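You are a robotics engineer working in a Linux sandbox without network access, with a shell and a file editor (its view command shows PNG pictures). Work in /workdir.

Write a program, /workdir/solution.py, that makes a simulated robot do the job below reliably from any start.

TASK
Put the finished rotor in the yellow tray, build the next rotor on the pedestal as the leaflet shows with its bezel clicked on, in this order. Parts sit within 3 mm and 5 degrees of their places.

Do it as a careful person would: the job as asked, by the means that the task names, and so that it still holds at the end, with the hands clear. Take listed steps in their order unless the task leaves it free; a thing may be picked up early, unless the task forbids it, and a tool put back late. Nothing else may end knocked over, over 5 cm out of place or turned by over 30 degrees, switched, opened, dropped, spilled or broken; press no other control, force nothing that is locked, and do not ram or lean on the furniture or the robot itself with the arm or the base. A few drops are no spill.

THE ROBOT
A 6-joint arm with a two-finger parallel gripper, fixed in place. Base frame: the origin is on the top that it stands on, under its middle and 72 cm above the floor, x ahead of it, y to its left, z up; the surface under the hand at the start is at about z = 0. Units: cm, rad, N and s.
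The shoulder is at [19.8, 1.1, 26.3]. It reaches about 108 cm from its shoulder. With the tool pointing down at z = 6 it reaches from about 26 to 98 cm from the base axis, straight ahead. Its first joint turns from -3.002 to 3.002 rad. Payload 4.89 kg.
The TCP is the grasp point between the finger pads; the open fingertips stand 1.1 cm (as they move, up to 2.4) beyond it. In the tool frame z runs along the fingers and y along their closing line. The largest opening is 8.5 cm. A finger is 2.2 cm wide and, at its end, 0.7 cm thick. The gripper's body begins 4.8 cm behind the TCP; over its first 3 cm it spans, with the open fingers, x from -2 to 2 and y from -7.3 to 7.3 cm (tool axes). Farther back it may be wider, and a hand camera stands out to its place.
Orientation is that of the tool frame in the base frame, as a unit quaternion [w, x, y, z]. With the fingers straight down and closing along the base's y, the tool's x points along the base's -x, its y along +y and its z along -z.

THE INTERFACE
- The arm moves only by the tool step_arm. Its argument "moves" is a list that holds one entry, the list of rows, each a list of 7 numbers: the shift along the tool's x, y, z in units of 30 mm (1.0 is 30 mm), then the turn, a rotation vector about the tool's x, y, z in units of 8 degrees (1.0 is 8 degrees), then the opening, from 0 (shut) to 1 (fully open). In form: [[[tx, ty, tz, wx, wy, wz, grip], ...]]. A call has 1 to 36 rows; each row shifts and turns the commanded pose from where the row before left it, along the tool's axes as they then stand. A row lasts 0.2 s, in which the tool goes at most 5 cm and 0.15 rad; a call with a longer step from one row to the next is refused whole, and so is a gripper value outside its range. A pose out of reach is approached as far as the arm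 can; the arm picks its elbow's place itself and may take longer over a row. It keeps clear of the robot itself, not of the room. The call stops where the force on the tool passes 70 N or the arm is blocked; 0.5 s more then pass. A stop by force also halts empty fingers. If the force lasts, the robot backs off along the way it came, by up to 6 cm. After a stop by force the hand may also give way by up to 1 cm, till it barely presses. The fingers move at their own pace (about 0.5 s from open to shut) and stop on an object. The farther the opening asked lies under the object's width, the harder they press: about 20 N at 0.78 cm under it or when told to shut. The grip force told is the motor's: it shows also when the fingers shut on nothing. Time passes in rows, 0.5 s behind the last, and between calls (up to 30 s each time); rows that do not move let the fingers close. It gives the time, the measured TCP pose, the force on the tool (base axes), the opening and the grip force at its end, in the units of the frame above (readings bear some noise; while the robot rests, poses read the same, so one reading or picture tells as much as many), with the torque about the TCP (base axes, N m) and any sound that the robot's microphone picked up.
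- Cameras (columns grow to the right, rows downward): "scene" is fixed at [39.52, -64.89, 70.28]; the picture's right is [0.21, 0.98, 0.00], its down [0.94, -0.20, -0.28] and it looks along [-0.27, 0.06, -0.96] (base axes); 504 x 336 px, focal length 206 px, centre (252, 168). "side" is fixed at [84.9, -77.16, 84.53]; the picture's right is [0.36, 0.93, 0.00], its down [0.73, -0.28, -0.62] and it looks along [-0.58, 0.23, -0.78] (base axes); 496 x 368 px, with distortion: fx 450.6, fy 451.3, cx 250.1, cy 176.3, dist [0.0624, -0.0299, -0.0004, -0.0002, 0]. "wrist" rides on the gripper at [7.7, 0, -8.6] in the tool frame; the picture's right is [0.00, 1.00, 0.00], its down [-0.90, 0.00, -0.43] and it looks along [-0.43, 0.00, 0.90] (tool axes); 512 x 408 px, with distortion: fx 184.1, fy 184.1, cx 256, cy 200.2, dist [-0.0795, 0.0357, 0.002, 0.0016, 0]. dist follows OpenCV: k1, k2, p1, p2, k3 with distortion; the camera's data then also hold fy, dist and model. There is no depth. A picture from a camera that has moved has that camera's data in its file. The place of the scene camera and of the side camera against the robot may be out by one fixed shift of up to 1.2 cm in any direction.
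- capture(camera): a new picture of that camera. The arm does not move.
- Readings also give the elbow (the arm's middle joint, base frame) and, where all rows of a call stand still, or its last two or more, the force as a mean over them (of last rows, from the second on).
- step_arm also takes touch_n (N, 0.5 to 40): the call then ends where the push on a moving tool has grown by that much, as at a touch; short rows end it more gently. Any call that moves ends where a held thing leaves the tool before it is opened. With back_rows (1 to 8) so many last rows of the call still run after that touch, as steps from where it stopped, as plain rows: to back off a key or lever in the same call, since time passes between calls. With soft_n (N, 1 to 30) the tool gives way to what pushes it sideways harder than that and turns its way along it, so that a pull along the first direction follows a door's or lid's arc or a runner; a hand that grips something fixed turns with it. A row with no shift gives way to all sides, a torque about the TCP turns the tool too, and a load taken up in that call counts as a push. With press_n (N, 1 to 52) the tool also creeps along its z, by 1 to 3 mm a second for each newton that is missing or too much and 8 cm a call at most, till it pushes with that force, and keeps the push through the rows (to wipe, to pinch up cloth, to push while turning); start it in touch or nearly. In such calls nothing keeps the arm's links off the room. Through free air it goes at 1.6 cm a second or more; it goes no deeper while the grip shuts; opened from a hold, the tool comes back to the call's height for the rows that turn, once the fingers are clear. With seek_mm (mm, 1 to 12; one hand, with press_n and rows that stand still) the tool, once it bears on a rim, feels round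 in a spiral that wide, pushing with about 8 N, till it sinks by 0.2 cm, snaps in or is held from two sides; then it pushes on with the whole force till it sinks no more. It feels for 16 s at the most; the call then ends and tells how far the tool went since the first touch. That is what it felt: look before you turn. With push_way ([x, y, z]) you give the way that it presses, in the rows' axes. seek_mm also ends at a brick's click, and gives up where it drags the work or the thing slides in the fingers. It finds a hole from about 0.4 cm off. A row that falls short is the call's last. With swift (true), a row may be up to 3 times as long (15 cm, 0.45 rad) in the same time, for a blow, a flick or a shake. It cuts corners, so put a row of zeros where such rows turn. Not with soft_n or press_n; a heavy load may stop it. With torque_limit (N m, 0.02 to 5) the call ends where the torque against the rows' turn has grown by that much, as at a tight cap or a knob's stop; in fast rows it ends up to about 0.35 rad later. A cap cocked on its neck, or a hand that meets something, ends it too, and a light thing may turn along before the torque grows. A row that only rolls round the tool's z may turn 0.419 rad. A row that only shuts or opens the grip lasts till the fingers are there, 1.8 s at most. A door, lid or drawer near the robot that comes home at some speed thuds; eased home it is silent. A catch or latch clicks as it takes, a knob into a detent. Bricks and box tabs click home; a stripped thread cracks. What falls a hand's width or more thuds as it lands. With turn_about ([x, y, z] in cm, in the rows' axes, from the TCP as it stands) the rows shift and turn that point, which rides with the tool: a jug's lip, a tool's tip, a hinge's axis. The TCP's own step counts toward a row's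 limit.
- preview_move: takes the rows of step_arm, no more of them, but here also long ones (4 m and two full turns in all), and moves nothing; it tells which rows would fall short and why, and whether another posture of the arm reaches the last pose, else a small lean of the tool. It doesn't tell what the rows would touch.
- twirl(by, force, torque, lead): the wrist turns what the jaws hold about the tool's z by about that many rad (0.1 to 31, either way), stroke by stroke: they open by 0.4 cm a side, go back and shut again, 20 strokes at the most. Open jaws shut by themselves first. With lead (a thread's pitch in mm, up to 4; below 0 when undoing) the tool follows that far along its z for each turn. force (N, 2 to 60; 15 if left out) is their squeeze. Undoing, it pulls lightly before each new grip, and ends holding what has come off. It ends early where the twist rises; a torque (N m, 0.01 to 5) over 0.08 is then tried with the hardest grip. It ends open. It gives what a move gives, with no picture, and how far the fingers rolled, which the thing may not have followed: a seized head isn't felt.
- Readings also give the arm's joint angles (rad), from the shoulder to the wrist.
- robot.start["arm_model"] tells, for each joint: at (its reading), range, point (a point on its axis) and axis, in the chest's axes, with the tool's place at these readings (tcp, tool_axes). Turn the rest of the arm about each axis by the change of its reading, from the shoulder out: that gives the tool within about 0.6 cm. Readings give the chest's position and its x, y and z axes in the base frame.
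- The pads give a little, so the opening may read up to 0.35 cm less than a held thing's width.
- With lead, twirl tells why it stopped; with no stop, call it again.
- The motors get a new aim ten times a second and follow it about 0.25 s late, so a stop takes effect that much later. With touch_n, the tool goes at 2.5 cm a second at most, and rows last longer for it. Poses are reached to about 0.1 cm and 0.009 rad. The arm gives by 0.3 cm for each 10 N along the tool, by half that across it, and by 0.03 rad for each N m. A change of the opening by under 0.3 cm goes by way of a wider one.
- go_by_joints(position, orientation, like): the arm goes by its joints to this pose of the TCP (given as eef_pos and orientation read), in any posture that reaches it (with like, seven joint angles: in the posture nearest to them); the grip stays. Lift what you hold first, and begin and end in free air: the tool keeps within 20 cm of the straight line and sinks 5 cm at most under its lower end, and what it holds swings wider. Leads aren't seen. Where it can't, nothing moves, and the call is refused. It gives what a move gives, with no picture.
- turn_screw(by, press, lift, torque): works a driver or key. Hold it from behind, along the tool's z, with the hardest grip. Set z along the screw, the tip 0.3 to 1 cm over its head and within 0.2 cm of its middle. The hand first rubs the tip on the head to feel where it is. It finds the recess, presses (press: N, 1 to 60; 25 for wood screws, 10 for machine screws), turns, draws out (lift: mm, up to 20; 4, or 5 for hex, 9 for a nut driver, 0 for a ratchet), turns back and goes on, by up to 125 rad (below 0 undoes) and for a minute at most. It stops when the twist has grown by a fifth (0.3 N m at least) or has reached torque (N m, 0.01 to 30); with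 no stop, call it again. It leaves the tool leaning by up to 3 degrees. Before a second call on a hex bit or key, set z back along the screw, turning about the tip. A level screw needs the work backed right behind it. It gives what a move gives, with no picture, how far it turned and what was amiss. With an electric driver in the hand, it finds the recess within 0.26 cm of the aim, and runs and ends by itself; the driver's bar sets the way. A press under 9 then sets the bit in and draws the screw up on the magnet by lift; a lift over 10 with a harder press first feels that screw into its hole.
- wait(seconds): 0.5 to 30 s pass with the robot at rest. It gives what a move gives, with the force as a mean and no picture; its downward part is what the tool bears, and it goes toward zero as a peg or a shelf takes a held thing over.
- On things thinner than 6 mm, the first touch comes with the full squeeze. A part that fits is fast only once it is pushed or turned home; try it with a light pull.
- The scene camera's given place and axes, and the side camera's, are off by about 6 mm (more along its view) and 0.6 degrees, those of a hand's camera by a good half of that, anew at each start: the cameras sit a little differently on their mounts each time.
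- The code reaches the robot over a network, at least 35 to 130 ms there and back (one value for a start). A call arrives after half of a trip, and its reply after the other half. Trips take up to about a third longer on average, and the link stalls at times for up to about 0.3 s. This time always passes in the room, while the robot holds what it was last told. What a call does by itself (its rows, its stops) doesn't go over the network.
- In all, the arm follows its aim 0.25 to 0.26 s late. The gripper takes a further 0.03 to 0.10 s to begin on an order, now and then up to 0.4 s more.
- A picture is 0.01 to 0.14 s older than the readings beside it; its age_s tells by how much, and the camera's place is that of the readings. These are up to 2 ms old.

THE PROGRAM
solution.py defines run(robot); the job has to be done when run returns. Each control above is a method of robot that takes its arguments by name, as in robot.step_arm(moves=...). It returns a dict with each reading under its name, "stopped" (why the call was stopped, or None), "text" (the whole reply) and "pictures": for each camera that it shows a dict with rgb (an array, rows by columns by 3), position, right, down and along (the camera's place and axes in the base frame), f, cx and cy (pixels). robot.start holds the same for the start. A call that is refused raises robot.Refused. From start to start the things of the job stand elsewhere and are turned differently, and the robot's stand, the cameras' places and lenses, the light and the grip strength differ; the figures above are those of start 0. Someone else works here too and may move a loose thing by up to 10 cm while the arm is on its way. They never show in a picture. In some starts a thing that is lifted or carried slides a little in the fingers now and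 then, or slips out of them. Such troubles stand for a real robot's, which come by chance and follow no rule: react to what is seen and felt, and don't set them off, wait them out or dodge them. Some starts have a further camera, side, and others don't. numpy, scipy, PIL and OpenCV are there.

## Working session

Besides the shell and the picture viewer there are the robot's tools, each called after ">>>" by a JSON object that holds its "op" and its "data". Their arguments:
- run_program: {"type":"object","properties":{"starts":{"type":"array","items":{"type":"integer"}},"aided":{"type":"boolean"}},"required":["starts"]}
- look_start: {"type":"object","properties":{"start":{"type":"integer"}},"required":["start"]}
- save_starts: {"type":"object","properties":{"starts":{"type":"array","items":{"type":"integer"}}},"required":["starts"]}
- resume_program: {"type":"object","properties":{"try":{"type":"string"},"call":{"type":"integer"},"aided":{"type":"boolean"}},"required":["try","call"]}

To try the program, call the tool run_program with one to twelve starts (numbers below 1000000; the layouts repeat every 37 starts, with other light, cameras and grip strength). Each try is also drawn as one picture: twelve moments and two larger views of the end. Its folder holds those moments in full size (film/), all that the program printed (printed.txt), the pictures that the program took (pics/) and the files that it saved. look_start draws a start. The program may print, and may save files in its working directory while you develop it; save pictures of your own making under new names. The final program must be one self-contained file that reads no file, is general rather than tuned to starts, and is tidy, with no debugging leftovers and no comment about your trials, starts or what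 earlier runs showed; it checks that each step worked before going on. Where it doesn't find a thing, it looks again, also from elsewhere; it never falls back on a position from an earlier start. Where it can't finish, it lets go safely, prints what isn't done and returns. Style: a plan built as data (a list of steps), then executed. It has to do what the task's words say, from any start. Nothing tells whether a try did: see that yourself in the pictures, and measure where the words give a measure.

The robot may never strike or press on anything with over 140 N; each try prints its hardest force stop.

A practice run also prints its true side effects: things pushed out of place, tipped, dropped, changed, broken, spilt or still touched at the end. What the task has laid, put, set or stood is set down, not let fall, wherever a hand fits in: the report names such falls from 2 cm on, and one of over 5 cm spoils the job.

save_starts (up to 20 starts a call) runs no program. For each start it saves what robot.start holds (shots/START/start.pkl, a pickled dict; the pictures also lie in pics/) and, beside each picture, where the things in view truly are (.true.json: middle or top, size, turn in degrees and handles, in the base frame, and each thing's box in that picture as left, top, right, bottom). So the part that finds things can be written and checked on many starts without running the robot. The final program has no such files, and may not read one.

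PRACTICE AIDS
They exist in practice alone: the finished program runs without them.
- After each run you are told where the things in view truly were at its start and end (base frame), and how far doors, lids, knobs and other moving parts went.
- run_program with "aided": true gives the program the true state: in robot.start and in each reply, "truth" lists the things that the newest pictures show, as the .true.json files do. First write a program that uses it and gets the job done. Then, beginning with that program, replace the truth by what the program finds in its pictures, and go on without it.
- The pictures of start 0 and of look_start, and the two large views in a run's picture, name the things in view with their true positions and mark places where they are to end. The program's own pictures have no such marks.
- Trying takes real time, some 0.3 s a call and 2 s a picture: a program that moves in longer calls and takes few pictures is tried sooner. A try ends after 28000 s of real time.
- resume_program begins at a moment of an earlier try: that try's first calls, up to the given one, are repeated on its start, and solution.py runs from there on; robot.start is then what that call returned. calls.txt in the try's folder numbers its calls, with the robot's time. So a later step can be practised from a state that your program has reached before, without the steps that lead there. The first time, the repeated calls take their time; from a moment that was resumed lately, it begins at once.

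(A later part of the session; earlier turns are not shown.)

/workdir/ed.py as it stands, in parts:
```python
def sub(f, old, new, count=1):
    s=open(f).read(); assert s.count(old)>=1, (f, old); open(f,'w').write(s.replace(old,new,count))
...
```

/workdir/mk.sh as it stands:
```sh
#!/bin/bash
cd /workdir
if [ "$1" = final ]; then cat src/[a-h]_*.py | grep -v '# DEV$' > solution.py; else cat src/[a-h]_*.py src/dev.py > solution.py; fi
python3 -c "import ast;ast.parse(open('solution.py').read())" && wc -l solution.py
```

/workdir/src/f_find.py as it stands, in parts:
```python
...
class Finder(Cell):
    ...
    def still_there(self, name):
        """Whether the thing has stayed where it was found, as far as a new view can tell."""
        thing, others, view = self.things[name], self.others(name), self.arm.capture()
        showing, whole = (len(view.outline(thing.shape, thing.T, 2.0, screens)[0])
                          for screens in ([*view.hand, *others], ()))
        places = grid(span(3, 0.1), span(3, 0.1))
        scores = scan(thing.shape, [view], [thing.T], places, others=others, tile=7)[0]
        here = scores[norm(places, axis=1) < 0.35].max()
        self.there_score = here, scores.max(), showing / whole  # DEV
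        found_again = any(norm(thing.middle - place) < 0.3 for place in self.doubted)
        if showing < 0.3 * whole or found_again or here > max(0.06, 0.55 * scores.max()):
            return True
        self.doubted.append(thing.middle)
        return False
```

```bash
cd /workdir && cat src/h_*.py src/dev.py lg.sh ed.py
```

```text
# ------------------------------------------------------------------------------- the job

Step = namedtuple("Step", "name part onto seat")

ACROSS = turn(z=90 * DEG)
A_ROTOR = Part(ROTOR, shift(z=5.45), 3.35, 5.2, 5.2, 3.0, spins=range(0, 120, 15))
A_SLEEVE = Part(SLEEVE, shift(4.8, 0, 2.2) @ ACROSS, 0.4, 2.1, 1.7, 0.7, spins=(0, 180))
A_CARRIER = Part(CARRIER, shift(z=3.5), 3.02, 4.2, 3.8, 3.5, spins=(0, 30, 60, 90))
A_STUD = Part(STUD, shift(z=2.1), 1.37, 2.5, 1.9, 1.7,
              pitch=150, highers=(0, -0.3, 0.3), shorts=(0, 0.4, 0.8))
A_HUB = Part(HUB, shift(z=2.4), 3.35, 4.6, 4.2, 2.0, pitch=150, shorts=(0, 0.4, 0.8))
A_BEZEL = Part(BEZEL, shift(5.0, 0, 1.35) @ ACROSS, 0.35, 1.9, 1.6, 0.8, spins=(0, 180), clicks=True)
STUD_BY_ITS_ENDS = Part(STUD, shift(0, 0.3, 1.5) @ turn(x=90 * DEG), 3.0, 4.0, 4.0, 0.3,
                        pitch=0, highers=(0,))

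PLAN = [Step("finished rotor", A_ROTOR, "tray", shift(z=0.4)),
        Step("sleeve", A_SLEEVE, "pedestal", SLEEVE_SEAT),
        Step("carrier", A_CARRIER, "pedestal", CARRIER_SEAT),
        Step("first stud", A_STUD, "carrier", STUD_SEATS[0]),
        Step("second stud", A_STUD, "carrier", STUD_SEATS[1]),
        Step("third stud", A_STUD, "carrier", STUD_SEATS[2]),
        Step("hub", A_HUB, "carrier", HUB_SEAT),
        Step("bezel", A_BEZEL, "pedestal", BEZEL_SEAT)]

# Slacks of a held part about its place between the pads, and of a part in its seat.
CARRIED = np.array([0, 0, 0.4, 0, 0, 0])
BUMPED = np.array([0.1, 0.03, 0.4, 0.02, 0.1, 0.02])
SEATED = np.array([0.3, 0.3, 0.3, 0, 0, 0.1])
# Where a part is tried, about the expected place, until it goes in.
PROBES = [np.zeros(3)] * 2 + list(polar(0.2, np.array([0, 180, 90, 270]) * DEG))
ATTEMPTS = 10


class Builder(Finder):
    """Carries out the steps of the plan."""

    def __init__(self, robot):
        super().__init__(robot)
        self.last_seen = {}  # where each part was that has to be found anew

    def go(self, tool):
        try:
            if not self.travel(tool):
                raise Trouble("the hand did not get there")
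        finally:
            self.check_hold()

    def holding(self):
        """Whether what was gripped is still between the fingers."""
        arm = self.arm
        if abs(arm.opening - arm.width) > 0.2:
            arm.load = None
        return arm.load is not None

    def check_hold(self):
        if self.arm.load and not self.holding():
            raise Trouble("it has left the hand")

    def measure_load(self, slack):
        """See how far a part has slid or swung between the pads; the fingers hide a small one."""
        arm, shape = self.arm, self.arm.load.shape
        self.load_score = 0  # DEV
        if shape.small:
            return
        T, views = arm.T @ arm.load.T, [arm.capture(past_load=False)]
        pads = arm.T @ shift(z=fingertip(arm.width) - 0.5)
        pads = pads @ turn(y=np.arctan2(pads[2, 0], pads[2, 2]))
        swings = [pads @ turn(y=swing) @ inverse(pads) @ T for swing in span(3 * slack[4], 0.03)]
        slides = grid(span(3 * slack[0], 0.08), [0], span(3 * slack[2], 0.08)) @ pads[:3, :3].T
        T = best_pose(shape, views, swings, slides, blur=0.6)
        T = fit(shape, views, T, slack, reaches=(1.3, 0.9, 0.7), pivot=pads)
        self.load_score = score(shape, views, T)  # DEV
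        if score(shape, views, T) > 0.12:
            arm.load.T = inverse(arm.T) @ T

    def pick(self, name, part, grasp):
        arm, tool = self.arm, grasp.pick @ grasp.grip
        arm.set_opening(part.opening)
        self.go(shift(z=HOVER) @ tool)
        if not self.still_there(name):
            raise Trouble("it is no longer where it was")
        arm.settle(shift(z=HOVER) @ tool, 0.1)
        arm.line(shift(z=0.3) @ tool, step=0.45, touch_n=6)
        if arm.T[2, 3] > tool[2, 3] + 0.6:
            self.duds.append(self.things[name].middle)
            raise Trouble("something is in the fingers' way")
        arm.settle(tool)
        self.forget_views()
        arm.set_opening(0)
        offset = apply(inverse(tool), arm.T[:3, 3]) * (1, 0, 1)
        arm.load, arm.width = Thing(part.shape, shift(*-offset) @ inverse(grasp.grip)), part.width
        arm.heard = ""
        if not self.holding():
            self.duds.append(self.things[name].middle)
            raise Trouble("the fingers did not get hold of it")
        del self.things[name]
        arm.line(shift(z=1) @ tool, step=0.4)
        arm.line(shift(z=HOVER) @ tool, step=1.2)
        self.check_hold()

    def lower(self, height, touch):
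        """Go straight down to this height; tell whether nothing was touched."""
        arm = self.arm
        free = height > arm.T[2, 3] or arm.line(shift(z=height - arm.T[2, 3]) @ arm.T,
                                                 step=0.15, touch_n=touch)
        self.check_hold()
        return free

    def insert(self, part, seat, short):
        """Lower the held part until it is `short` of its seat; where it meets a rim, try again."""
        arm = self.arm
        self.go(shift(z=part.entry + 3) @ seat @ inverse(arm.load.T))
        for count, probe in enumerate(PROBES):
            self.measure_load(BUMPED if count else CARRIED)
            tool = shift(*probe) @ seat @ inverse(arm.load.T)
            arm.line(shift(z=part.entry + 1) @ tool, step=1.0)
            arm.settle(shift(z=part.entry + 1) @ tool, 0.08)
            if self.lower(tool[2, 3] + part.entry + 0.15, 3):
                arm.settle(shift(z=part.entry + 0.15) @ tool)
            self.aimed = (arm.T - tool)[:3, 3]  # DEV
            for touch in (3, 6):
                self.lower(tool[2, 3] + (short or -0.25), touch)
                above = arm.T[2, 3] - tool[2, 3] - short
                if above < 0.15:
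                    break
            self.depth = (arm.T - tool)[:3, 3], count  # DEV
            if above < max(0.4, (part.entry - short) / 2):
                return
            arm.line(shift(z=part.entry + 2) @ tool, step=1.0)
            self.check_hold()
        raise Trouble("it does not go in")

    def click(self):
        """Press the held part down until it is heard to click."""
        arm = self.arm
        for force in (8, 12, 16, 22):
            if "snap" not in arm.heard:
                arm.send(arm.rest(8), press_n=force, push_way=(-arm.T[2, :3]).tolist())
        arm.line(shift(z=0.02) @ arm.T)
        if "snap" not in arm.heard:
            raise Trouble("it does not click")

    def let_go(self, opening):
        arm = self.arm
        arm.set_opening(opening)
        arm.load = None
        arm.line(shift(z=2.5) @ arm.T, step=0.8)
        arm.line(shift(z=2.0) @ arm.T)

    def give_up(self, name, part, grasp):
        """Put a part that is still held back where it came from; note where to seek it."""
        arm, home = self.arm, grasp.pick @ grasp.grip
        if self.holding():
            arm.line(shift(z=part.entry + 1) @ arm.T, step=1.0)
            with suppress(Trouble):
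                self.go(shift(z=HOVER) @ home)
                arm.settle(shift(z=HOVER) @ home)
            arm.line(shift(z=home[2, 3] - 0.3 - arm.T[2, 3]) @ arm.T, step=0.25, touch_n=4)
        if self.things.pop(name, None):
            self.last_seen[name] = home[:3, 3]
        else:
            # A part that falls is missed a moment later, so it lies somewhat back along the way.
            back = (home - arm.T)[:3, 3] * (1, 1, 0)
            self.last_seen[name] = arm.T[:3, 3] + back * min(0.5, 5 / (norm(back) + 0.1))
        self.let_go(max(part.release, arm.opening))
        self.forget_views()

    def move(self, name, part, grasp, onto=None):
        """Take the part from where it lies to the grasp's seat; if that fails, let go safely."""
        try:
            self.pick(name, part, grasp)
            if onto == "tray":
                grasp = grasp._replace(seat=self.follow_tray(grasp.seat))
            self.insert(part, grasp.seat, grasp.short)
            if part.clicks:
                self.click()
            if onto == "carrier":
                self.true_up_carrier()
        except (Trouble, NotFound, self.robot.Refused):
            self.give_up(name, part, grasp)
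            raise
        self.let_go(part.release)

    def set_aside(self, name, part):
        """Stand a part on a free spot; failing that, lay it there with its head toward the arm."""
        spot, shape = self.free_spot(name), part.shape
        inward = np.arctan2(*(SHOULDER - spot)[1::-1])
        lying = [shift(*spot) @ turn(z=inward + angle * DEG) @ shape.tipped(shape.rests[:1], np.inf)[0]
                 for angle in (0, 80, -80) if shape.small]
        part = part._replace(release=part.opening, entry=0.3, shorts=(0,), clicks=False)
        ways = [(part, (0,))]
        if shape.small:
            ways.append((part, (-17, 17)))
        if shape is STUD:
            ways.append((STUD_BY_ITS_ENDS, (0, -12, 12)))
        for held, skews in ways:
            grasp = plan_grasp(self, name, held, [shift(*spot), *lying], skews)
            if grasp:
                self.move(name, held, grasp)
                self.last_seen[name] = spot
                return
        self.push_clear(name)

    def push_clear(self, name):
        """Push a part that cannot be gripped to where there is more room."""
        arm, thing = self.arm, self.things[name]
        stroke = thing.shape.small and plan_push(self, name)
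        if stroke:
            arm.set_opening(0)
            self.go(shift(z=HOVER) @ stroke[0])
            arm.settle(shift(z=HOVER) @ stroke[0], 0.1)
            if arm.line(stroke[0], step=0.45, touch_n=6):
                arm.line(stroke[1], step=0.25, touch_n=6)
            arm.line(shift(z=HOVER) @ arm.T, step=0.8)
        self.last_seen[name] = self.things.pop(name).middle
        self.forget_views()
        if not stroke:
            self.duds.append(thing.middle)
            raise Trouble("the hand cannot get at it")

    def follow_tray(self, seat):
        """Go over a seat in the tray; if the tray has been moved, the seat goes with it."""
        before = self.things["tray"].T
        self.go(shift(z=7) @ seat @ inverse(self.arm.load.T))
        if not self.still_there("tray"):
            self.find_tray(self.look_around(before[:3, 3], 34, SIDES[1:3]))
        return shift(*(self.things["tray"].T - before)[:3, 3]) @ seat

    def true_up_carrier(self):
        """Turn the carrier square to the bench by the part that is held in it."""
        carrier = self.things["carrier"]
        askew = wrap(yaw_of(carrier.T) - yaw_of(self.bench @ CARRIER_SEAT), THIRD)
        if abs(askew) > 1.5 * DEG:
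            square = carrier.T @ turn(z=-askew)
            self.arm.line(square @ inverse(carrier.T) @ self.arm.T, step=0.1)
            carrier.T = square

    def seat_of(self, step):
        return self.things[step.onto].T @ step.seat

    def inspect(self, step):
        """Look at the part in its seat and note its pose, or that it has to be sought."""
        shape, holder, seat = step.part.shape, self.things[step.onto], self.seat_of(step)
        self.things[step.name] = Thing(shape, seat)
        self.arm.set_opening(0)
        views = self.look_around(apply(seat, shape.centre), 17, ((-90, 62), (0, 70), (90, 62)))
        if step.onto == "carrier":
            holder.T = fit(CARRIER, views, holder.T, LEVEL, self.others(step.onto))
        others = self.others(step.name)
        T = spun(shape, views, fit(shape.turned(), views, self.seat_of(step), SEATED, others), SEATED, others)
        self.things[step.name].T = T
        self.seat_score = score(shape, views, T, others), inverse(self.seat_of(step)) @ T  # DEV
        if score(shape, views, T, others) < 0.3:
            self.last_seen[step.name] = self.things.pop(step.name).middle
            raise Trouble("it is not seen in its seat")

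    def is_seated(self, step):
        part, off = step.part, inverse(self.seat_of(step)) @ self.things[step.name].T
        return (norm(off[:2, 3]) < (2 if step.onto == "tray" else 0.3) and abs(off[2, 3]) < 0.25
                and tilt_of(off) < 8 * DEG and (not part.clicks or "snap" in self.arm.heard)
                and (step.onto == "tray" or not part.shape.period
                     or abs(wrap(yaw_of(off), part.shape.period)) < 6 * DEG))

    def free_spot(self, name):
        places = apply(self.bench, WORK_AREA)[::7]
        return places[np.argmax(self.roominess(name, places + UP)
                                - 0.05 * norm(places - self.things[name].middle, axis=1))]

    def take_stock(self):
        """Find all the parts, so that the hand can keep clear of them."""
        for step in sorted(PLAN, key=lambda step: -step.part.shape.size):
            if step.name not in self.things:
                with suppress(NotFound):  # it is sought again when its turn comes
                    self.find(step.name, step.part.shape, rounds=1)

    def look_over(self):
        self.arm.set_opening(0)
        self.find_station()
        self.take_stock()
        return True

    def advance(self, step):
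        """Bring the step nearer its end; tell whether it is done."""
        name, part = step.name, step.part
        if name not in self.things:
            self.find(name, part.shape, self.last_seen.get(name))
        if self.is_seated(step):
            return True
        upright = tilt_of(self.things[name].T) < 6 * DEG
        grasp = upright and plan_grasp(self, name, part, [self.seat_of(step)])
        if not grasp:
            self.set_aside(name, part)
            return False
        self.move(name, part, grasp, step.onto)
        self.inspect(step)
        return self.is_seated(step)

    def persist(self, subject, attempt, *arguments):
        """Repeat an attempt until it works."""
        for _ in range(ATTEMPTS):
            try:
                if attempt(*arguments):
                    return
            except (Trouble, self.robot.Refused) as trouble:
                print(f"{subject}: {trouble}")
                self.rise()
        raise Trouble(f"no success with the {subject}")


def run(robot):
    builder, to_do = Builder(robot), list(PLAN)
    try:
        builder.rise()
        builder.persist("bench", builder.look_over)
        while to_do:
            builder.persist(to_do[0].name, builder.advance, to_do[0])
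            to_do.pop(0)
    except (Trouble, NotFound, robot.Refused) as trouble:
        print(f"Stopped: {trouble}. Not done: {', '.join(step.name for step in to_do)}.")
    builder.rise()


# ---- development recorder
import pickle, time, traceback
np.set_printoptions(suppress=True, linewidth=200, precision=2)
_LOG = open('dev.txt', 'w')
def say(*a, loud=False):
    _print(f'[{REC.calls}]', *a, file=_LOG, flush=True)
    if loud: _print(f'[{REC.calls}]', *a)
_print = print
class Recorder:
    def __init__(s, robot):
        s._r = robot; s.start = robot.start; s.Refused = robot.Refused; s.log = []; s.last = robot.start; s.tag = ''; s.calls = 0; s.truth = robot.start.get('truth'); s.b = None; s.known = {}
    def __getattr__(s, name):
        f = getattr(s._r, name)
        def call(**k):
            if s.calls >= CAP: raise RuntimeError('cap')
            rep = f(**k); s.calls += 1
            if name == 'capture':
                pic = {a: b for a, b in rep['pictures'][k['camera']].items() if a != 'rgb'}
                arm = s.b.arm
                s.log.append(dict(pic=pic, cam=k['camera'], eef_pos=s.last['eef_pos'], orientation=s.last['orientation'], opening=s.last['opening'], truth=rep.get('truth'), tag=s.tag, call=s.calls,
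                                  mount=arm.mount.copy(), load=None if arm.load is None else arm.load.T.copy(), things={n: t.T.copy() for n, t in s.b.things.items()}))
                s.truth = rep.get('truth')
            elif name != 'preview_move':
                s.last = rep
                st = rep['stopped']
                if st or 'out of reach' in rep['text'] or 'heard' in rep:
                    say('   !', name, (st or '')[:70], rep.get('heard', ''), 'REACH' * ('out of reach' in rep['text']), rep['eef_pos'], rep['ft_force'], rep['opening'], loud=bool(st and 'as much as was asked' not in st))
            return rep
        return call
def versus(shape, T):
    """estimate minus truth"""
    key = {id(ROTOR): 'rotor', id(SLEEVE): 'sleeve', id(CARRIER): 'carrier', id(STUD): 'stud', id(HUB): 'hub', id(BEZEL): 'bezel', id(TRAY): 'tray'}[id(shape)]
    c = apply(T, shape.centre); tt = [t for e in REC.log[-3:] for t in e['truth'] or [] if key in t['name'] and 'centre' in t][::-1]
    if not tt: return f'at {c} tilt {tilt_of(T)/DEG:.0f}'
    t = min(tt, key=lambda t: round(norm(c - t['centre']) / 2))
    yaw = wrap(yaw_of(T) - (t['yaw'] + 90 * (key in ('carrier', 'rotor'))) * DEG, shape.period) / DEG if shape.period else 0
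    return f"at {c} err {c - t['centre']} tilt {tilt_of(T)/DEG:.1f}/{t['tilt']} dyaw {yaw:.1f}"
def hook(cls, name, after):
    f = getattr(cls, name)
    def g(self, *a, **k):
        old, REC.tag = REC.tag, name + ' ' + (a[0] if a and isinstance(a[0], str) else a[0].name if a and isinstance(a[0], Step) else REC.tag.partition(' ')[2])
        try: r = f(self, *a, **k)
        except (Trouble, NotFound) as e: say(name, 'TROUBLE', e, REC.last['eef_pos'], REC.last['opening']); raise
        finally: REC.tag = old
        after(self, r, *a); return r
    setattr(cls, name, g)
hook(Builder, 'find_station', lambda s, r: say('station', versus(ROTOR, s.things['finished rotor'].T), 'mount', s.arm.mount * [1, 1, 1, 100, 100, 100], 'rack', (inverse(s.bench) @ s.things['rack'].T)[:2, 3], 'leaf', (inverse(s.bench) @ s.things['leaflet'].T)[:2, 3], 'tray', (inverse(s.bench) @ s.things['tray'].T)[:2, 3]))
hook(Builder, 'find', lambda s, r, n, sh, *a: say('find', n, versus(sh, s.things[n].T)))
hook(Builder, 'measure_load', lambda s, r, sl: say('  load', 'B' if sl is BUMPED else 'C', f'{s.load_score:.2f} o{s.arm.opening}', versus(s.arm.load.shape, s.arm.T @ s.arm.load.T), 'inhand', apply(s.arm.load.T, s.arm.load.shape.centre)))
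hook(Builder, 'still_there', lambda s, r, n: say('  there', n, np.array(s.there_score), versus(s.things[n].shape, s.things[n].T)))
hook(Builder, 'pick', lambda s, r, *a: None)
hook(Builder, 'insert', lambda s, r, *a: say('  inserted', s.aimed, *s.depth))
hook(Builder, 'inspect', lambda s, r, st: say('SEAT', st.name, f'{s.seat_score[0]:.2f}', 'off', s.seat_score[1][:3, 3], f'tilt {tilt_of(s.seat_score[1])/DEG:.1f} yaw {yaw_of(s.seat_score[1])/DEG:.1f}', versus(st.part.shape, s.things[st.name].T)))
_plan, _recognise, _run, _init = plan_grasp, recognise, run, Builder.__init__
def plan_grasp(cell, name, part, *a):
    t = time.time(); g = _plan(cell, name, part, *a)
    if g is None: say('plan', name, 'NONE', f't {time.time() - t:.0f}'); return g
    say('plan', name, f'cost {g.cost:.1f} tilt {tilt_of(g.pick @ g.grip @ DOWN)/DEG:.0f}/{tilt_of(g.seat @ g.grip @ DOWN)/DEG:.0f} short {g.short} t {time.time() - t:.0f}', 'inhand', apply(inverse(g.grip), part.shape.centre), f'to {g.seat[:3, 3]} {tilt_of(g.seat)/DEG:.0f}'); return g
_push = plan_push
def plan_push(cell, name):
    t = time.time(); r = _push(cell, name); say('push', name, f't {time.time() - t:.0f}', r and (r[0][:3, 3], r[1][:3, 3], round(tilt_of(r[0] @ DOWN) / DEG))); return r
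def recognise(shape, views, near, radius, heights, others):
    t = time.time(); r = _recognise(shape, views, near, radius, heights, others); say(f'    rec{len(views)} {r[0]:.2f} t {time.time() - t:.0f}', r[1] is not None and versus(shape, r[1])); return r
def print(*a): say('PRINT', str(a[0])[:110], loud=True)
DROPS = 0.0; CAP = 750
_pick, _follow, _line = Builder.pick, Arm.follow, Arm.line
def pick(self, name, part, grasp):
    _pick(self, name, part, grasp)
    if name not in REC.known and REC.rng.random() < DROPS: REC.drop = name
    REC.known[name] = 1
def follow(self, path, steps=repeat(4.5)):
    if not (REC.drop and self.load): return _follow(self, path, steps)
    rows = self.rows([posture(q)[0] for q in path], steps); k = int(len(rows) * REC.rng.random() ** 1.3)
    rows = (rows + self.rest(4))[:k + 3]
    for r in rows[k:]: r[6] = (self.width + 1.5) / 8.52
    self.send(rows[-36:]) if len(rows) <= 36 else self.send(rows); self.set_opening(0); say('INJECT', REC.drop, k, self.T[:3, 3], loud=True); REC.drop = None
    self.reply['stopped'] = 'injected'; return False
Builder.pick, Arm.follow = pick, follow
def _i(self, robot): REC.b = self; _init(self, robot)
Builder.__init__ = _i
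def run(robot):
    global REC
    REC = Recorder(robot); t = time.time(); REC.drop = None; REC.rng = np.random.default_rng(int(robot.start['pictures']['wrist']['rgb'].sum()))
    try: _run(REC)
    except Exception: say(traceback.format_exc()); _print('EXC', traceback.format_exc()[-200:])
    pickle.dump(REC.log, open('log.pkl', 'wb')); say('end', REC.last.get('clock'), 'pics', len(REC.log), 'real', round(time.time() - t), 'cpu', round(time.process_time()), 'MB', __import__('resource').getrusage(0).ru_maxrss // 1024, loud=True)
#!/bin/bash
# lg.sh run from to
awk -F'[][]' -v a=$2 -v b=$3 '$2+0>=a && $2+0<=b' runs/$1/dev.txt | grep -v "rec4 0.0\|rec4 0.1[0-4]\|rec4 -0\|as much as\|load C\|inserted" | sed -E 's/ +/ /g; s/ dyaw.*//; s/inhand \[[^]]*\]//' | cut -c1-120 | uniq -c | sed -E 's/^ +1 //; s/^ +//'
def sub(f, old, new, count=1):
    s=open(f).read(); assert s.count(old)>=1, (f, old); open(f,'w').write(s.replace(old,new,count))
def cut(f, start, end, new):
    s=open(f).read(); i=s.index(start); j=len(s) if end is None else s.index(end,i); open(f,'w').write(s[:i]+new+s[j:])
A,B,C,D,E_,F,G,H,DEV=[f'/workdir/src/{n}.py' for n in 'a_geometry b_shapes c_vision d_arm e_cell f_find g_grasp h_job dev'.split()]
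```

```bash
cd /workdir && python3 - <<'E'
from ed import *
sub(F,"showing < 0.3 * whole","showing < 0.45 * whole")
E
./mk.sh
```

```text
1676 solution.py
```

>>> {"op": "run_program", "data": {"starts": [10,15], "aided": true}}

```text
start 10: the program ran to its end; ended at 605 s after 353 calls; force stops 0; side effects: none; picture: runs/032_start10/film.png
truly, at the start (base frame, cm): finished rotor middle [60.7, 29.8, 9.5], turned -135.0 degrees; yellow tray top [73.4, 44.0, 0.4], turned -135.0 degrees; aluminium sleeve middle [38.8, 23.3, 2.1], turned -16.0 degrees; moulded carrier middle [54.1, 14.1, 2.4], turned 20.0 degrees; drive stud middle [78.4, 55.6, 1.5], turned -154.0 degrees; drive stud middle [81.7, 60.9, 1.5], turned 124.0 degrees; drive stud middle [70.6, 27.3, 1.5], turned -27.0 degrees; steel hub middle [64.1, 37.0, 2.2], turned -141.0 degrees; tabbed bezel middle [96.8, 43.9, 1.4], turned 141.0 degrees; filter bowl middle [38.7, -7.6, 4.7], turned -135.0 degrees; leaflet middle [41.1, -34.1, 13.3], turned -135.0 degrees; baffle nut middle [29.6, 1.5, 0.8], turned -135.0 degrees; clogged element middle [17.5, -30.3, 2.0], turned -135.0 degrees
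truly, at the end (base frame, cm): finished rotor middle [73.6, 43.8, 4.3], turned -165.0 degrees; yellow tray top [73.4, 44.0, 0.4], turned -135.0 degrees; aluminium sleeve middle [60.7, 29.9, 7.7], turned -12.0 degrees; moulded carrier middle [60.6, 29.9, 8.7], turned -15.0 degrees; drive stud middle [61.4, 32.7, 9.1], turned 176.0 degrees; drive stud middle [57.8, 29.1, 9.1], turned -104.0 degrees; drive stud middle [62.7, 27.9, 9.1], turned -84.0 degrees; steel hub middle [60.7, 29.9, 11.3], turned -172.0 degrees; tabbed bezel middle [60.6, 29.9, 11.0], turned -15.0 degrees; yellow tray middle [73.4, 44.0, 1.0], turned -135.0 degrees; leaflet middle [85.3, 13.8, 13.3], turned -136.0 degrees
[353] end 604.6 pics 89 real 677 cpu 53 MB 340

start 15: the program ran to its end; ended at 592 s after 335 calls; force stops 0; side effects: none; picture: runs/032_start15/film.png
truly, at the start (base frame, cm): finished rotor middle [22.8, -53.6, 9.5], turned 135.0 degrees; yellow tray top [36.9, -66.3, 0.4], turned 135.0 degrees; aluminium sleeve middle [25.7, -35.6, 2.1], turned 156.0 degrees; moulded carrier middle [0.7, -44.1, 2.4], turned -136.0 degrees; drive stud middle [54.9, -65.4, 1.5], turned 88.0 degrees; drive stud middle [28.4, -60.1, 1.5], turned -142.0 degrees; drive stud middle [39.8, -53.8, 1.5], turned 99.0 degrees; steel hub middle [34.3, -44.1, 2.2], turned 139.0 degrees; tabbed bezel middle [36.0, -92.9, 1.4], turned 113.0 degrees; leaflet middle [7.2, -76.3, 13.3], turned 133.0 degrees; yellow tray middle [36.9, -66.3, 1.0], turned 135.0 degrees
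truly, at the end (base frame, cm): finished rotor middle [36.9, -66.2, 4.3], turned -164.0 degrees; yellow tray top [36.9, -66.3, 0.4], turned 135.0 degrees; aluminium sleeve middle [22.8, -53.6, 7.7], turned 160.0 degrees; moulded carrier middle [22.8, -53.6, 8.7], turned 135.0 degrees; drive stud middle [25.6, -54.3, 9.1], turned 127.0 degrees; drive stud middle [22.0, -50.9, 9.1], turned -141.0 degrees; drive stud middle [20.8, -55.7, 9.1], turned 34.0 degrees; steel hub middle [22.8, -53.6, 11.3], turned 123.0 degrees; tabbed bezel middle [22.8, -53.6, 11.0], turned 15.0 degrees; leaflet middle [7.2, -76.3, 13.3], turned 133.0 degrees; yellow tray middle [36.9, -66.3, 1.0], turned 135.0 degrees
[335] end 591.8 pics 89 real 707 cpu 53 MB 343
```

>>> {"op": "run_program", "data": {"starts": [5,14,17,19,20,21,22,23], "aided": true}}

```text
start 5: the program ran to its end; ended at 600 s after 356 calls; force stops 0; side effects: none; picture: runs/033_start5/film.png
truly, at the start (base frame, cm): finished rotor middle [54.0, -26.8, 9.5], turned -180.0 degrees; yellow tray top [74.1, -22.3, 0.4], turned 87.0 degrees; aluminium sleeve middle [52.1, -5.5, 2.1], turned -4.0 degrees; moulded carrier middle [34.7, -35.9, 2.4], turned 163.0 degrees; drive stud middle [63.0, -33.3, 1.5], turned -69.0 degrees; drive stud middle [52.9, -14.1, 1.5], turned -132.0 degrees; drive stud middle [43.9, -43.3, 1.5], turned -109.0 degrees; steel hub middle [57.6, -34.8, 2.2], turned -33.0 degrees; tabbed bezel middle [94.5, -32.7, 1.4], turned -176.0 degrees; leaflet middle [49.6, -58.5, 13.3], turned 178.0 degrees; filter bowl middle [12.0, -37.8, 4.7], turned 180.0 degrees; leaflet middle [-5.0, -58.2, 13.3], turned 180.0 degrees
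truly, at the end (base frame, cm): finished rotor middle [74.1, -22.5, 4.3], turned -123.0 degrees; yellow tray top [74.1, -22.3, 0.4], turned 87.0 degrees; aluminium sleeve middle [54.0, -26.8, 7.7], turned -17.0 degrees; moulded carrier middle [54.1, -26.8, 8.7], turned 179.0 degrees; drive stud middle [51.6, -25.3, 9.1], turned -56.0 degrees; drive stud middle [56.6, -25.4, 9.1], turned -71.0 degrees; drive stud middle [54.0, -29.7, 9.1], turned -144.0 degrees; steel hub middle [54.1, -26.8, 11.3], turned -35.0 degrees; tabbed bezel middle [54.1, -26.8, 11.0], turned 60.0 degrees; yellow tray middle [74.1, -22.3, 1.0], turned 87.0 degrees; leaflet middle [49.6, -58.5, 13.3], turned 178.0 degrees
[356] end 599.5 pics 89 real 665 cpu 50 MB 340

start 14: the program ran to its end; ended at 1361 s after 697 calls; force stops 0; side effects: none; picture: runs/033_start14/film.png
truly, at the start (base frame, cm): finished rotor middle [22.8, -53.6, 9.5], turned 135.0 degrees; yellow tray top [40.3, -62.4, 0.4], turned 111.0 degrees; aluminium sleeve middle [28.8, -36.5, 2.1], turned 174.0 degrees; moulded carrier middle [1.3, -51.7, 2.4], turned 125.0 degrees; drive stud middle [36.4, -78.7, 1.5], turned 159.0 degrees; drive stud middle [28.3, -88.6, 1.5], turned -61.0 degrees; drive stud middle [12.8, -56.4, 1.5], turned -22.0 degrees; steel hub middle [16.0, -65.6, 2.2], turned -165.0 degrees; tabbed bezel middle [45.7, -87.7, 1.4], turned -14.0 degrees; yellow tray middle [40.3, -62.4, 1.0], turned 111.0 degrees
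truly, at the end (base frame, cm): finished rotor middle [39.9, -62.4, 4.3], turned 170.0 degrees; yellow tray top [40.3, -62.4, 0.4], turned 111.0 degrees; aluminium sleeve middle [22.8, -53.5, 7.7], turned 172.0 degrees; moulded carrier middle [22.8, -53.5, 8.7], turned 13.0 degrees; drive stud middle [20.7, -55.5, 9.1], turned 101.0 degrees; drive stud middle [22.1, -50.7, 9.1], turned 47.0 degrees; drive stud middle [25.5, -54.3, 9.1], turned 158.0 degrees; steel hub middle [2.6, -44.9, 1.6], turned -100.0 degrees; tabbed bezel middle [45.7, -87.7, 1.4], turned -14.0 degrees; filter bowl middle [-14.7, -31.7, 4.7], turned 135.0 degrees; leaflet middle [-1.3, -74.3, 13.3], turned 135.0 degrees; baffle nut middle [-5.5, -22.5, 0.8], turned 135.0 degrees
[296] PRINT hub: it has left the hand
[324]    ! step_arm stopped in row 3: the held thing left the tool; the commanded pose is    [16.1, -65.41, 8.67] [-0.4, 0.0, 1.1] 0.0
[327] PRINT hub: it has left the hand
[363]    ! step_arm stopped in row 28: the held thing left the tool; the commanded pose is   [2.64, -44.98, 7.0] [-0.9, 0.2, -0.7] 0.0
[366] PRINT hub: it has left the hand
[696] PRINT Stopped: no success with the hub. Not done: hub, bezel.
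[697] end 1361.2 pics 194 real 1427 cpu 121 MB 339

start 17: the program ran to its end; ended at 653 s after 381 calls; force stops 0; side effects: none; picture: runs/033_start17/film.png
truly, at the start (base frame, cm): finished rotor middle [64.0, -26.8, 9.5], turned -180.0 degrees; yellow tray top [82.3, -20.0, 0.4], turned -169.0 degrees; aluminium sleeve middle [46.4, -14.8, 2.1], turned -160.0 degrees; moulded carrier middle [46.9, -37.1, 2.4], turned 98.0 degrees; drive stud middle [81.6, -37.9, 1.5], turned -49.0 degrees; drive stud middle [72.8, -34.7, 1.5], turned 142.0 degrees; drive stud middle [55.4, -40.8, 1.5], turned 33.0 degrees; steel hub middle [86.9, -35.2, 2.2], turned 79.0 degrees; tabbed bezel middle [105.5, -22.5, 1.4], turned 144.0 degrees; baffle nut middle [22.0, -24.8, 0.8], turned 180.0 degrees; filter bowl middle [22.0, -37.8, 4.7], turned 180.0 degrees
truly, at the end (base frame, cm): finished rotor middle [82.3, -20.3, 4.3], turned 162.0 degrees; yellow tray top [82.3, -20.0, 0.4], turned -169.0 degrees; aluminium sleeve middle [64.0, -26.8, 7.7], turned -156.0 degrees; moulded carrier middle [64.0, -26.8, 8.7], turned 61.0 degrees; drive stud middle [66.6, -25.3, 9.1], turned -109.0 degrees; drive stud middle [61.5, -25.4, 9.1], turned 161.0 degrees; drive stud middle [64.1, -29.7, 9.1], turned -11.0 degrees; steel hub middle [64.1, -26.8, 11.3], turned 80.0 degrees; tabbed bezel middle [64.0, -26.8, 11.0], turned -60.0 degrees; yellow tray middle [82.3, -20.0, 1.0], turned -169.0 degrees; leaflet middle [66.6, -59.1, 13.3], turned -180.0 degrees
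[181] PRINT carrier: it is no longer where it was
[381] end 652.9 pics 98 real 721 cpu 51 MB 341

start 19: the program ran to its end; ended at 590 s after 332 calls; force stops 0; side effects: none; picture: runs/033_start19/film.png
truly, at the start (base frame, cm): finished rotor middle [59.0, -26.8, 9.5], turned -180.0 degrees; yellow tray top [80.8, -27.2, 0.4], turned 166.0 degrees; aluminium sleeve middle [30.6, -13.3, 2.1], turned -3.0 degrees; moulded carrier middle [51.3, -38.6, 2.4], turned 51.0 degrees; drive stud middle [80.4, -45.4, 1.5], turned -141.0 degrees; drive stud middle [100.1, -23.4, 1.5], turned 20.0 degrees; drive stud middle [47.8, -21.1, 1.5], turned 87.0 degrees; steel hub middle [66.6, -44.7, 2.2], turned 81.0 degrees; tabbed bezel middle [100.1, -40.8, 1.4], turned -142.0 degrees
truly, at the end (base frame, cm): finished rotor middle [80.6, -27.3, 4.3], turned -131.0 degrees; yellow tray top [80.8, -27.2, 0.4], turned 166.0 degrees; aluminium sleeve middle [59.0, -26.7, 7.7], turned 13.0 degrees; moulded carrier middle [59.0, -26.7, 8.7], turned 60.0 degrees; drive stud middle [56.4, -25.3, 9.1], turned -109.0 degrees; drive stud middle [61.5, -25.3, 9.1], turned 41.0 degrees; drive stud middle [59.0, -29.6, 9.1], turned 39.0 degrees; steel hub middle [59.0, -26.7, 11.3], turned 126.0 degrees; tabbed bezel middle [59.0, -26.7, 11.0], turned -60.0 degrees; yellow tray middle [80.8, -27.2, 1.0], turned 166.0 degrees; leaflet middle [67.7, -58.6, 13.3], turned -179.0 degrees
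[332] end 590.3 pics 89 real 639 cpu 49 MB 341

start 20: the program ran to its end; ended at 634 s after 358 calls; force stops 0; side effects: none; picture: runs/033_start20/film.png
truly, at the start (base frame, cm): finished rotor middle [19.3, -57.1, 9.5], turned 135.0 degrees; yellow tray top [37.1, -67.2, 0.4], turned -135.0 degrees; aluminium sleeve middle [27.7, -39.2, 2.1], turned 36.0 degrees; moulded carrier middle [-3.7, -39.5, 2.4], turned 71.0 degrees; drive stud middle [23.8, -90.3, 1.5], turned 68.0 degrees; drive stud middle [21.5, -70.0, 1.5], turned -137.0 degrees; drive stud middle [9.2, -65.0, 1.5], turned -67.0 degrees; steel hub middle [4.9, -57.2, 2.2], turned -95.0 degrees; tabbed bezel middle [41.6, -87.2, 1.4], turned 89.0 degrees; leaflet middle [-6.5, -76.0, 13.3], turned 133.0 degrees; yellow tray middle [37.1, -67.2, 1.0], turned -135.0 degrees; filter bowl middle [-18.2, -35.2, 4.7], turned 135.0 degrees
truly, at the end (base frame, cm): finished rotor middle [37.1, -67.5, 4.3], turned -165.0 degrees; yellow tray top [37.2, -67.2, 0.4], turned -135.0 degrees; aluminium sleeve middle [19.3, -57.1, 7.7], turned 111.0 degrees; moulded carrier middle [19.2, -57.1, 8.7], turned 14.0 degrees; drive stud middle [17.2, -59.1, 9.1], turned 33.0 degrees; drive stud middle [22.0, -57.9, 9.1], turned -65.0 degrees; drive stud middle [18.6, -54.3, 9.1], turned -129.0 degrees; steel hub middle [19.3, -57.2, 11.3], turned -81.0 degrees; tabbed bezel middle [19.2, -57.1, 11.0], turned 135.0 degrees; yellow tray middle [37.2, -67.2, 1.0], turned -135.0 degrees; leaflet middle [-6.5, -76.0, 13.3], turned 133.0 degrees
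[150]    ! step_arm stopped in row 10: the held thing left the tool; the commanded pose is thud  [24.71, -56.05, 15.67] [0.6, -0.4, -0.5] 0.0
[153] PRINT sleeve: it has left the hand
[358] end 633.6 pics 98 real 703 cpu 52 MB 345

start 21: the program ran to its end; ended at 610 s after 340 calls; force stops 0; side effects: none; picture: runs/033_start21/film.png
truly, at the start (base frame, cm): finished rotor middle [59.0, -26.8, 9.5], turned -180.0 degrees; yellow tray top [74.1, -20.7, 0.4], turned -92.0 degrees; aluminium sleeve middle [38.3, -5.2, 2.1], turned 73.0 degrees; moulded carrier middle [41.9, -33.6, 2.4], turned -142.0 degrees; drive stud middle [60.6, -41.4, 1.5], turned 68.0 degrees; drive stud middle [90.9, -20.7, 1.5], turned -19.0 degrees; drive stud middle [59.3, -44.8, 1.5], turned -78.0 degrees; steel hub middle [60.2, -14.3, 2.2], turned 88.0 degrees; tabbed bezel middle [100.6, -33.7, 1.4], turned -21.0 degrees; filter bowl middle [17.0, -37.8, 4.7], turned 180.0 degrees; baffle nut middle [17.0, -24.8, 0.8], turned 180.0 degrees
truly, at the end (base frame, cm): finished rotor middle [74.0, -20.7, 4.3], turned -122.0 degrees; yellow tray top [74.1, -20.7, 0.4], turned -92.0 degrees; aluminium sleeve middle [59.1, -26.8, 7.7], turned 139.0 degrees; moulded carrier middle [59.1, -26.8, 8.7], turned -179.0 degrees; drive stud middle [59.1, -29.7, 9.1], turned 25.0 degrees; drive stud middle [56.6, -25.3, 9.1], turned -19.0 degrees; drive stud middle [61.6, -25.3, 9.1], turned 17.0 degrees; steel hub middle [59.1, -26.7, 11.3], turned 72.0 degrees; tabbed bezel middle [59.1, -26.8, 11.0], turned 60.0 degrees; yellow tray middle [74.1, -20.7, 1.0], turned -92.0 degrees; leaflet middle [62.0, -57.9, 13.3], turned 179.0 degrees
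[340] end 609.8 pics 89 real 679 cpu 50 MB 341

start 22: the program ran to its end; ended at 571 s after 310 calls; force stops 0; side effects: none; picture: runs/033_start22/film.png
truly, at the start (base frame, cm): finished rotor middle [54.0, -26.8, 9.5], turned -180.0 degrees; yellow tray top [70.0, -19.8, 0.4], turned -91.0 degrees; aluminium sleeve middle [46.1, -40.3, 2.1], turned 17.0 degrees; moulded carrier middle [28.0, -32.9, 2.4], turned 76.0 degrees; drive stud middle [56.9, -44.7, 1.5], turned 26.0 degrees; drive stud middle [87.1, -22.1, 1.5], turned 159.0 degrees; drive stud middle [55.7, -37.0, 1.5], turned 45.0 degrees; steel hub middle [81.1, -32.4, 2.2], turned -159.0 degrees; tabbed bezel middle [91.4, -39.5, 1.4], turned 80.0 degrees; yellow tray middle [70.0, -19.8, 1.0], turned -91.0 degrees; leaflet middle [58.6, -58.4, 13.3], turned 179.0 degrees
truly, at the end (base frame, cm): finished rotor middle [69.8, -20.2, 4.3], turned -122.0 degrees; yellow tray top [70.0, -19.8, 0.4], turned -91.0 degrees; aluminium sleeve middle [54.0, -26.8, 7.7], turned 30.0 degrees; moulded carrier middle [54.0, -26.7, 8.7], turned 60.0 degrees; drive stud middle [54.0, -29.6, 9.1], turned -7.0 degrees; drive stud middle [51.5, -25.3, 9.1], turned 160.0 degrees; drive stud middle [56.5, -25.3, 9.1], turned 119.0 degrees; steel hub middle [54.0, -26.8, 11.3], turned -176.0 degrees; tabbed bezel middle [54.0, -26.7, 11.0], turned -60.0 degrees; yellow tray middle [70.0, -19.8, 1.0], turned -91.0 degrees; leaflet middle [58.6, -58.4, 13.3], turned 179.0 degrees
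[310] end 570.8 pics 89 real 636 cpu 49 MB 341

start 23: the program ran to its end; ended at 776 s after 390 calls; force stops 0; side effects: none; picture: runs/033_start23/film.png
truly, at the start (base frame, cm): finished rotor middle [19.3, -50.1, 9.5], turned 135.0 degrees; yellow tray top [33.3, -60.4, 0.4], turned -139.0 degrees; aluminium sleeve middle [28.2, -26.1, 2.1], turned -77.0 degrees; moulded carrier middle [-0.2, -38.1, 2.4], turned -68.0 degrees; drive stud middle [15.8, -82.9, 1.5], turned -16.0 degrees; drive stud middle [15.1, -59.1, 1.5], turned -10.0 degrees; drive stud middle [22.6, -77.0, 1.5], turned 3.0 degrees; steel hub middle [51.2, -60.6, 2.2], turned -44.0 degrees; tabbed bezel middle [49.2, -74.1, 1.4], turned 53.0 degrees; leaflet middle [-4.4, -66.9, 13.3], turned 131.0 degrees; yellow tray middle [33.3, -60.4, 1.0], turned -139.0 degrees; filter bowl middle [-18.2, -28.2, 4.7], turned 135.0 degrees
truly, at the end (base frame, cm): finished rotor middle [33.0, -60.7, 4.3], turned -169.0 degrees; yellow tray top [33.3, -60.4, 0.4], turned -139.0 degrees; aluminium sleeve middle [19.3, -50.0, 7.7], turned -30.0 degrees; moulded carrier middle [19.3, -50.0, 8.7], turned -105.0 degrees; drive stud middle [17.2, -52.0, 9.1], turned -92.0 degrees; drive stud middle [22.1, -50.8, 9.1], turned -140.0 degrees; drive stud middle [18.5, -47.2, 9.1], turned 66.0 degrees; steel hub middle [19.3, -50.0, 11.3], turned -75.0 degrees; tabbed bezel middle [19.3, -50.0, 11.0], turned 15.0 degrees; leaflet middle [-4.4, -66.9, 13.3], turned 131.0 degrees; yellow tray middle [33.3, -60.4, 1.0], turned -139.0 degrees
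[390] end 776.0 pics 113 real 870 cpu 102 MB 363
```

```bash
cd /workdir && ./lg.sh 033_start14 270 480; echo; ./lg.sh 033_start23 0 150
```

```text
[279] SEAT third stud 0.53 off [0.02 0.06 0.11] tilt 0.0 yaw 0.0 at [ 20.69 -55.51 9.17] err [-0.01 -0.01 0.07] tilt 0.0
[279] plan hub cost 0.1 tilt 0/0 short 0 t 0  to [ 22.78 -53.51 9.05] 0
[282] there hub [0.29 0.29 1. ] at [ 16.01 -65.63 2.15] err [ 0.01 -0.03 -0.05] tilt 0.0/0
[293] pick TROUBLE it has left the hand [15.86, -65.64, 9.19] 2.94
[296] PRINT hub: it has left the hand
[314] rec4 1.87 t 1 at [ 16.14 -65.45 2.15] err [-0.06 -0.05 -0.05] tilt 0.0/0
[314] find hub at [ 16.14 -65.45 2.15] err [-0.06 -0.05 -0.05] tilt 0.0/0
[314] plan hub cost 0.1 tilt 0/0 short 0 t 0  to [ 22.78 -53.51 9.05] 0
[317] there hub [0.3 0.3 1. ] at [ 16.14 -65.45 2.15] err [-0.06 -0.05 -0.05] tilt 0.0/0
[324] ! step_arm stopped in row 3: the held thing left the tool; the commanded pose is [16.1, -65.41, 8.67] [-0.4, 0.0, 
[324] pick TROUBLE it has left the hand [16.1, -65.41, 8.67] 0.0
[327] PRINT hub: it has left the hand
[345] rec4 1.49 t 2 at [ 15.37 -61.46 1.67] err [-0.03 0.04 -0.03] tilt 90.0/90
[353] rec8 1.16 t 3 at [ 15.38 -61.45 1.67] err [-0.02 0.05 -0.03] tilt 90.0/90
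[353] find hub at [ 15.38 -61.45 1.67] err [-0.02 0.05 -0.03] tilt 90.0/90
[353] plan hub cost 14.8 tilt 0/21 short 0 t 6  to [ 4.64 -45.34 0.82] 68
[356] there hub [0.25 0.25 1. ] at [ 15.38 -61.45 1.67] err [-0.02 0.05 -0.03] tilt 90.0/90
[363] ! step_arm stopped in row 28: the held thing left the tool; the commanded pose is [2.64, -44.98, 7.0] [-0.9, 0.2, 
[363] insert TROUBLE it has left the hand [2.64, -44.98, 7.0] 0.0
[366] PRINT hub: it has left the hand
[384] rec4 1.30 t 1 at [ 2.46 -45.44 1.67] err [-0.04 -0.04 -0.03] tilt 90.0/90
[393] rec8 1.34 t 2 at [ 2.51 -45.45 1.67] err [ 0.01 -0.05 -0.03] tilt 90.0/90
[393] find hub at [ 2.51 -45.45 1.67] err [ 0.01 -0.05 -0.03] tilt 90.0/90
[393] plan hub cost 15.9 tilt 20/41 short 0 t 3  to [ 4.64 -45.34 0.82] 68
[397] there hub [0.2 0.2 1. ] at [ 2.51 -45.45 1.67] err [ 0.01 -0.05 -0.03] tilt 90.0/90
[434] rec4 1.29 t 1 at [ 2.77 -44.66 1.61] err [-0.03 0.04 0.01] tilt 68.5/68
[443] rec8 1.23 t 2 at [ 2.79 -44.66 1.61] err [-0.01 0.04 0.01] tilt 68.5/68
[443] find hub at [ 2.79 -44.66 1.61] err [-0.01 0.04 0.01] tilt 68.5/68
[443] plan hub cost 15.0 tilt 42/41 short 0 t 3  to [ 4.64 -45.34 0.82] 68
[447] there hub [0.13 0.13 0.62] at [ 2.79 -44.66 1.61] err [-0.01 0.04 0.01] tilt 68.5/68
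[478] rec4 1.17 t 1 at [ 2.71 -44.66 1.61] err [0.01 0.04 0.01] tilt 68.5/68

[25] station at [ 19.25 -50.05 9.5 ] err [-0.05 0.05 0. ] tilt 0.0/0
[58] rec4 0.94 t 1 at [ 49.23 -74.16 1.31] err [ 0.03 -0.06 -0.08] tilt 0.0/0
[58] find bezel at [ 49.23 -74.16 1.31] err [ 0.03 -0.06 -0.08] tilt 0.0/0
[67] rec4 1.21 t 1 at [ 28.16 -26.13 2.1 ] err [-0.04 -0.03 0. ] tilt 0.0/0
[67] find sleeve at [ 28.16 -26.13 2.1 ] err [-0.04 -0.03 0. ] tilt 0.0/0
[76] rec4 1.49 t 1 at [ -0.15 -38.14 2.41] err [ 0.05 -0.04 0.01] tilt 0.0/0
[76] find carrier at [ -0.15 -38.14 2.41] err [ 0.05 -0.04 0.01] tilt 0.0/0
[78] ! step_arm REACH [4.74, -38.12, 13.05] [0.1, 0.3, -0.1] 0.01
[79] ! step_arm REACH [4.78, -38.38, 15.79] [1.2, 0.7, -0.5] 0.01
[80] ! step_arm REACH [4.81, -38.5, 18.11] [0.4, -0.5, 0.1] 0.01
[88] rec4 2.60 t 0 at [ 51.19 -60.64 2.15] err [-0.01 -0.04 -0.05] tilt 0.0/0
[88] find hub at [ 51.19 -60.64 2.15] err [-0.01 -0.04 -0.05] tilt 0.0/0
[97] rec4 1.27 t 1 at [ 15.81 -82.89 1.5 ] err [0.01 0.01 0. ] tilt 0.0/0
[97] find first stud at [ 15.81 -82.89 1.5 ] err [0.01 0.01 0. ] tilt 0.0/0
[106] rec4 0.94 t 1 at [ 15.14 -59.11 1.5 ] err [ 0.04 -0.01 0. ] tilt 0.0/0
[106] find second stud at [ 15.14 -59.11 1.5 ] err [ 0.04 -0.01 0. ] tilt 0.0/0
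[115] rec4 0.46 t 8 at [ 22.57 -76.97 3.05] err [-0.03 0.03 1.55] tilt 178.4/0
[123] rec8 0.38 t 9 at [ 22.58 -76.98 1.5 ] err [-0.02 0.02 0. ] tilt 0.0/0
```

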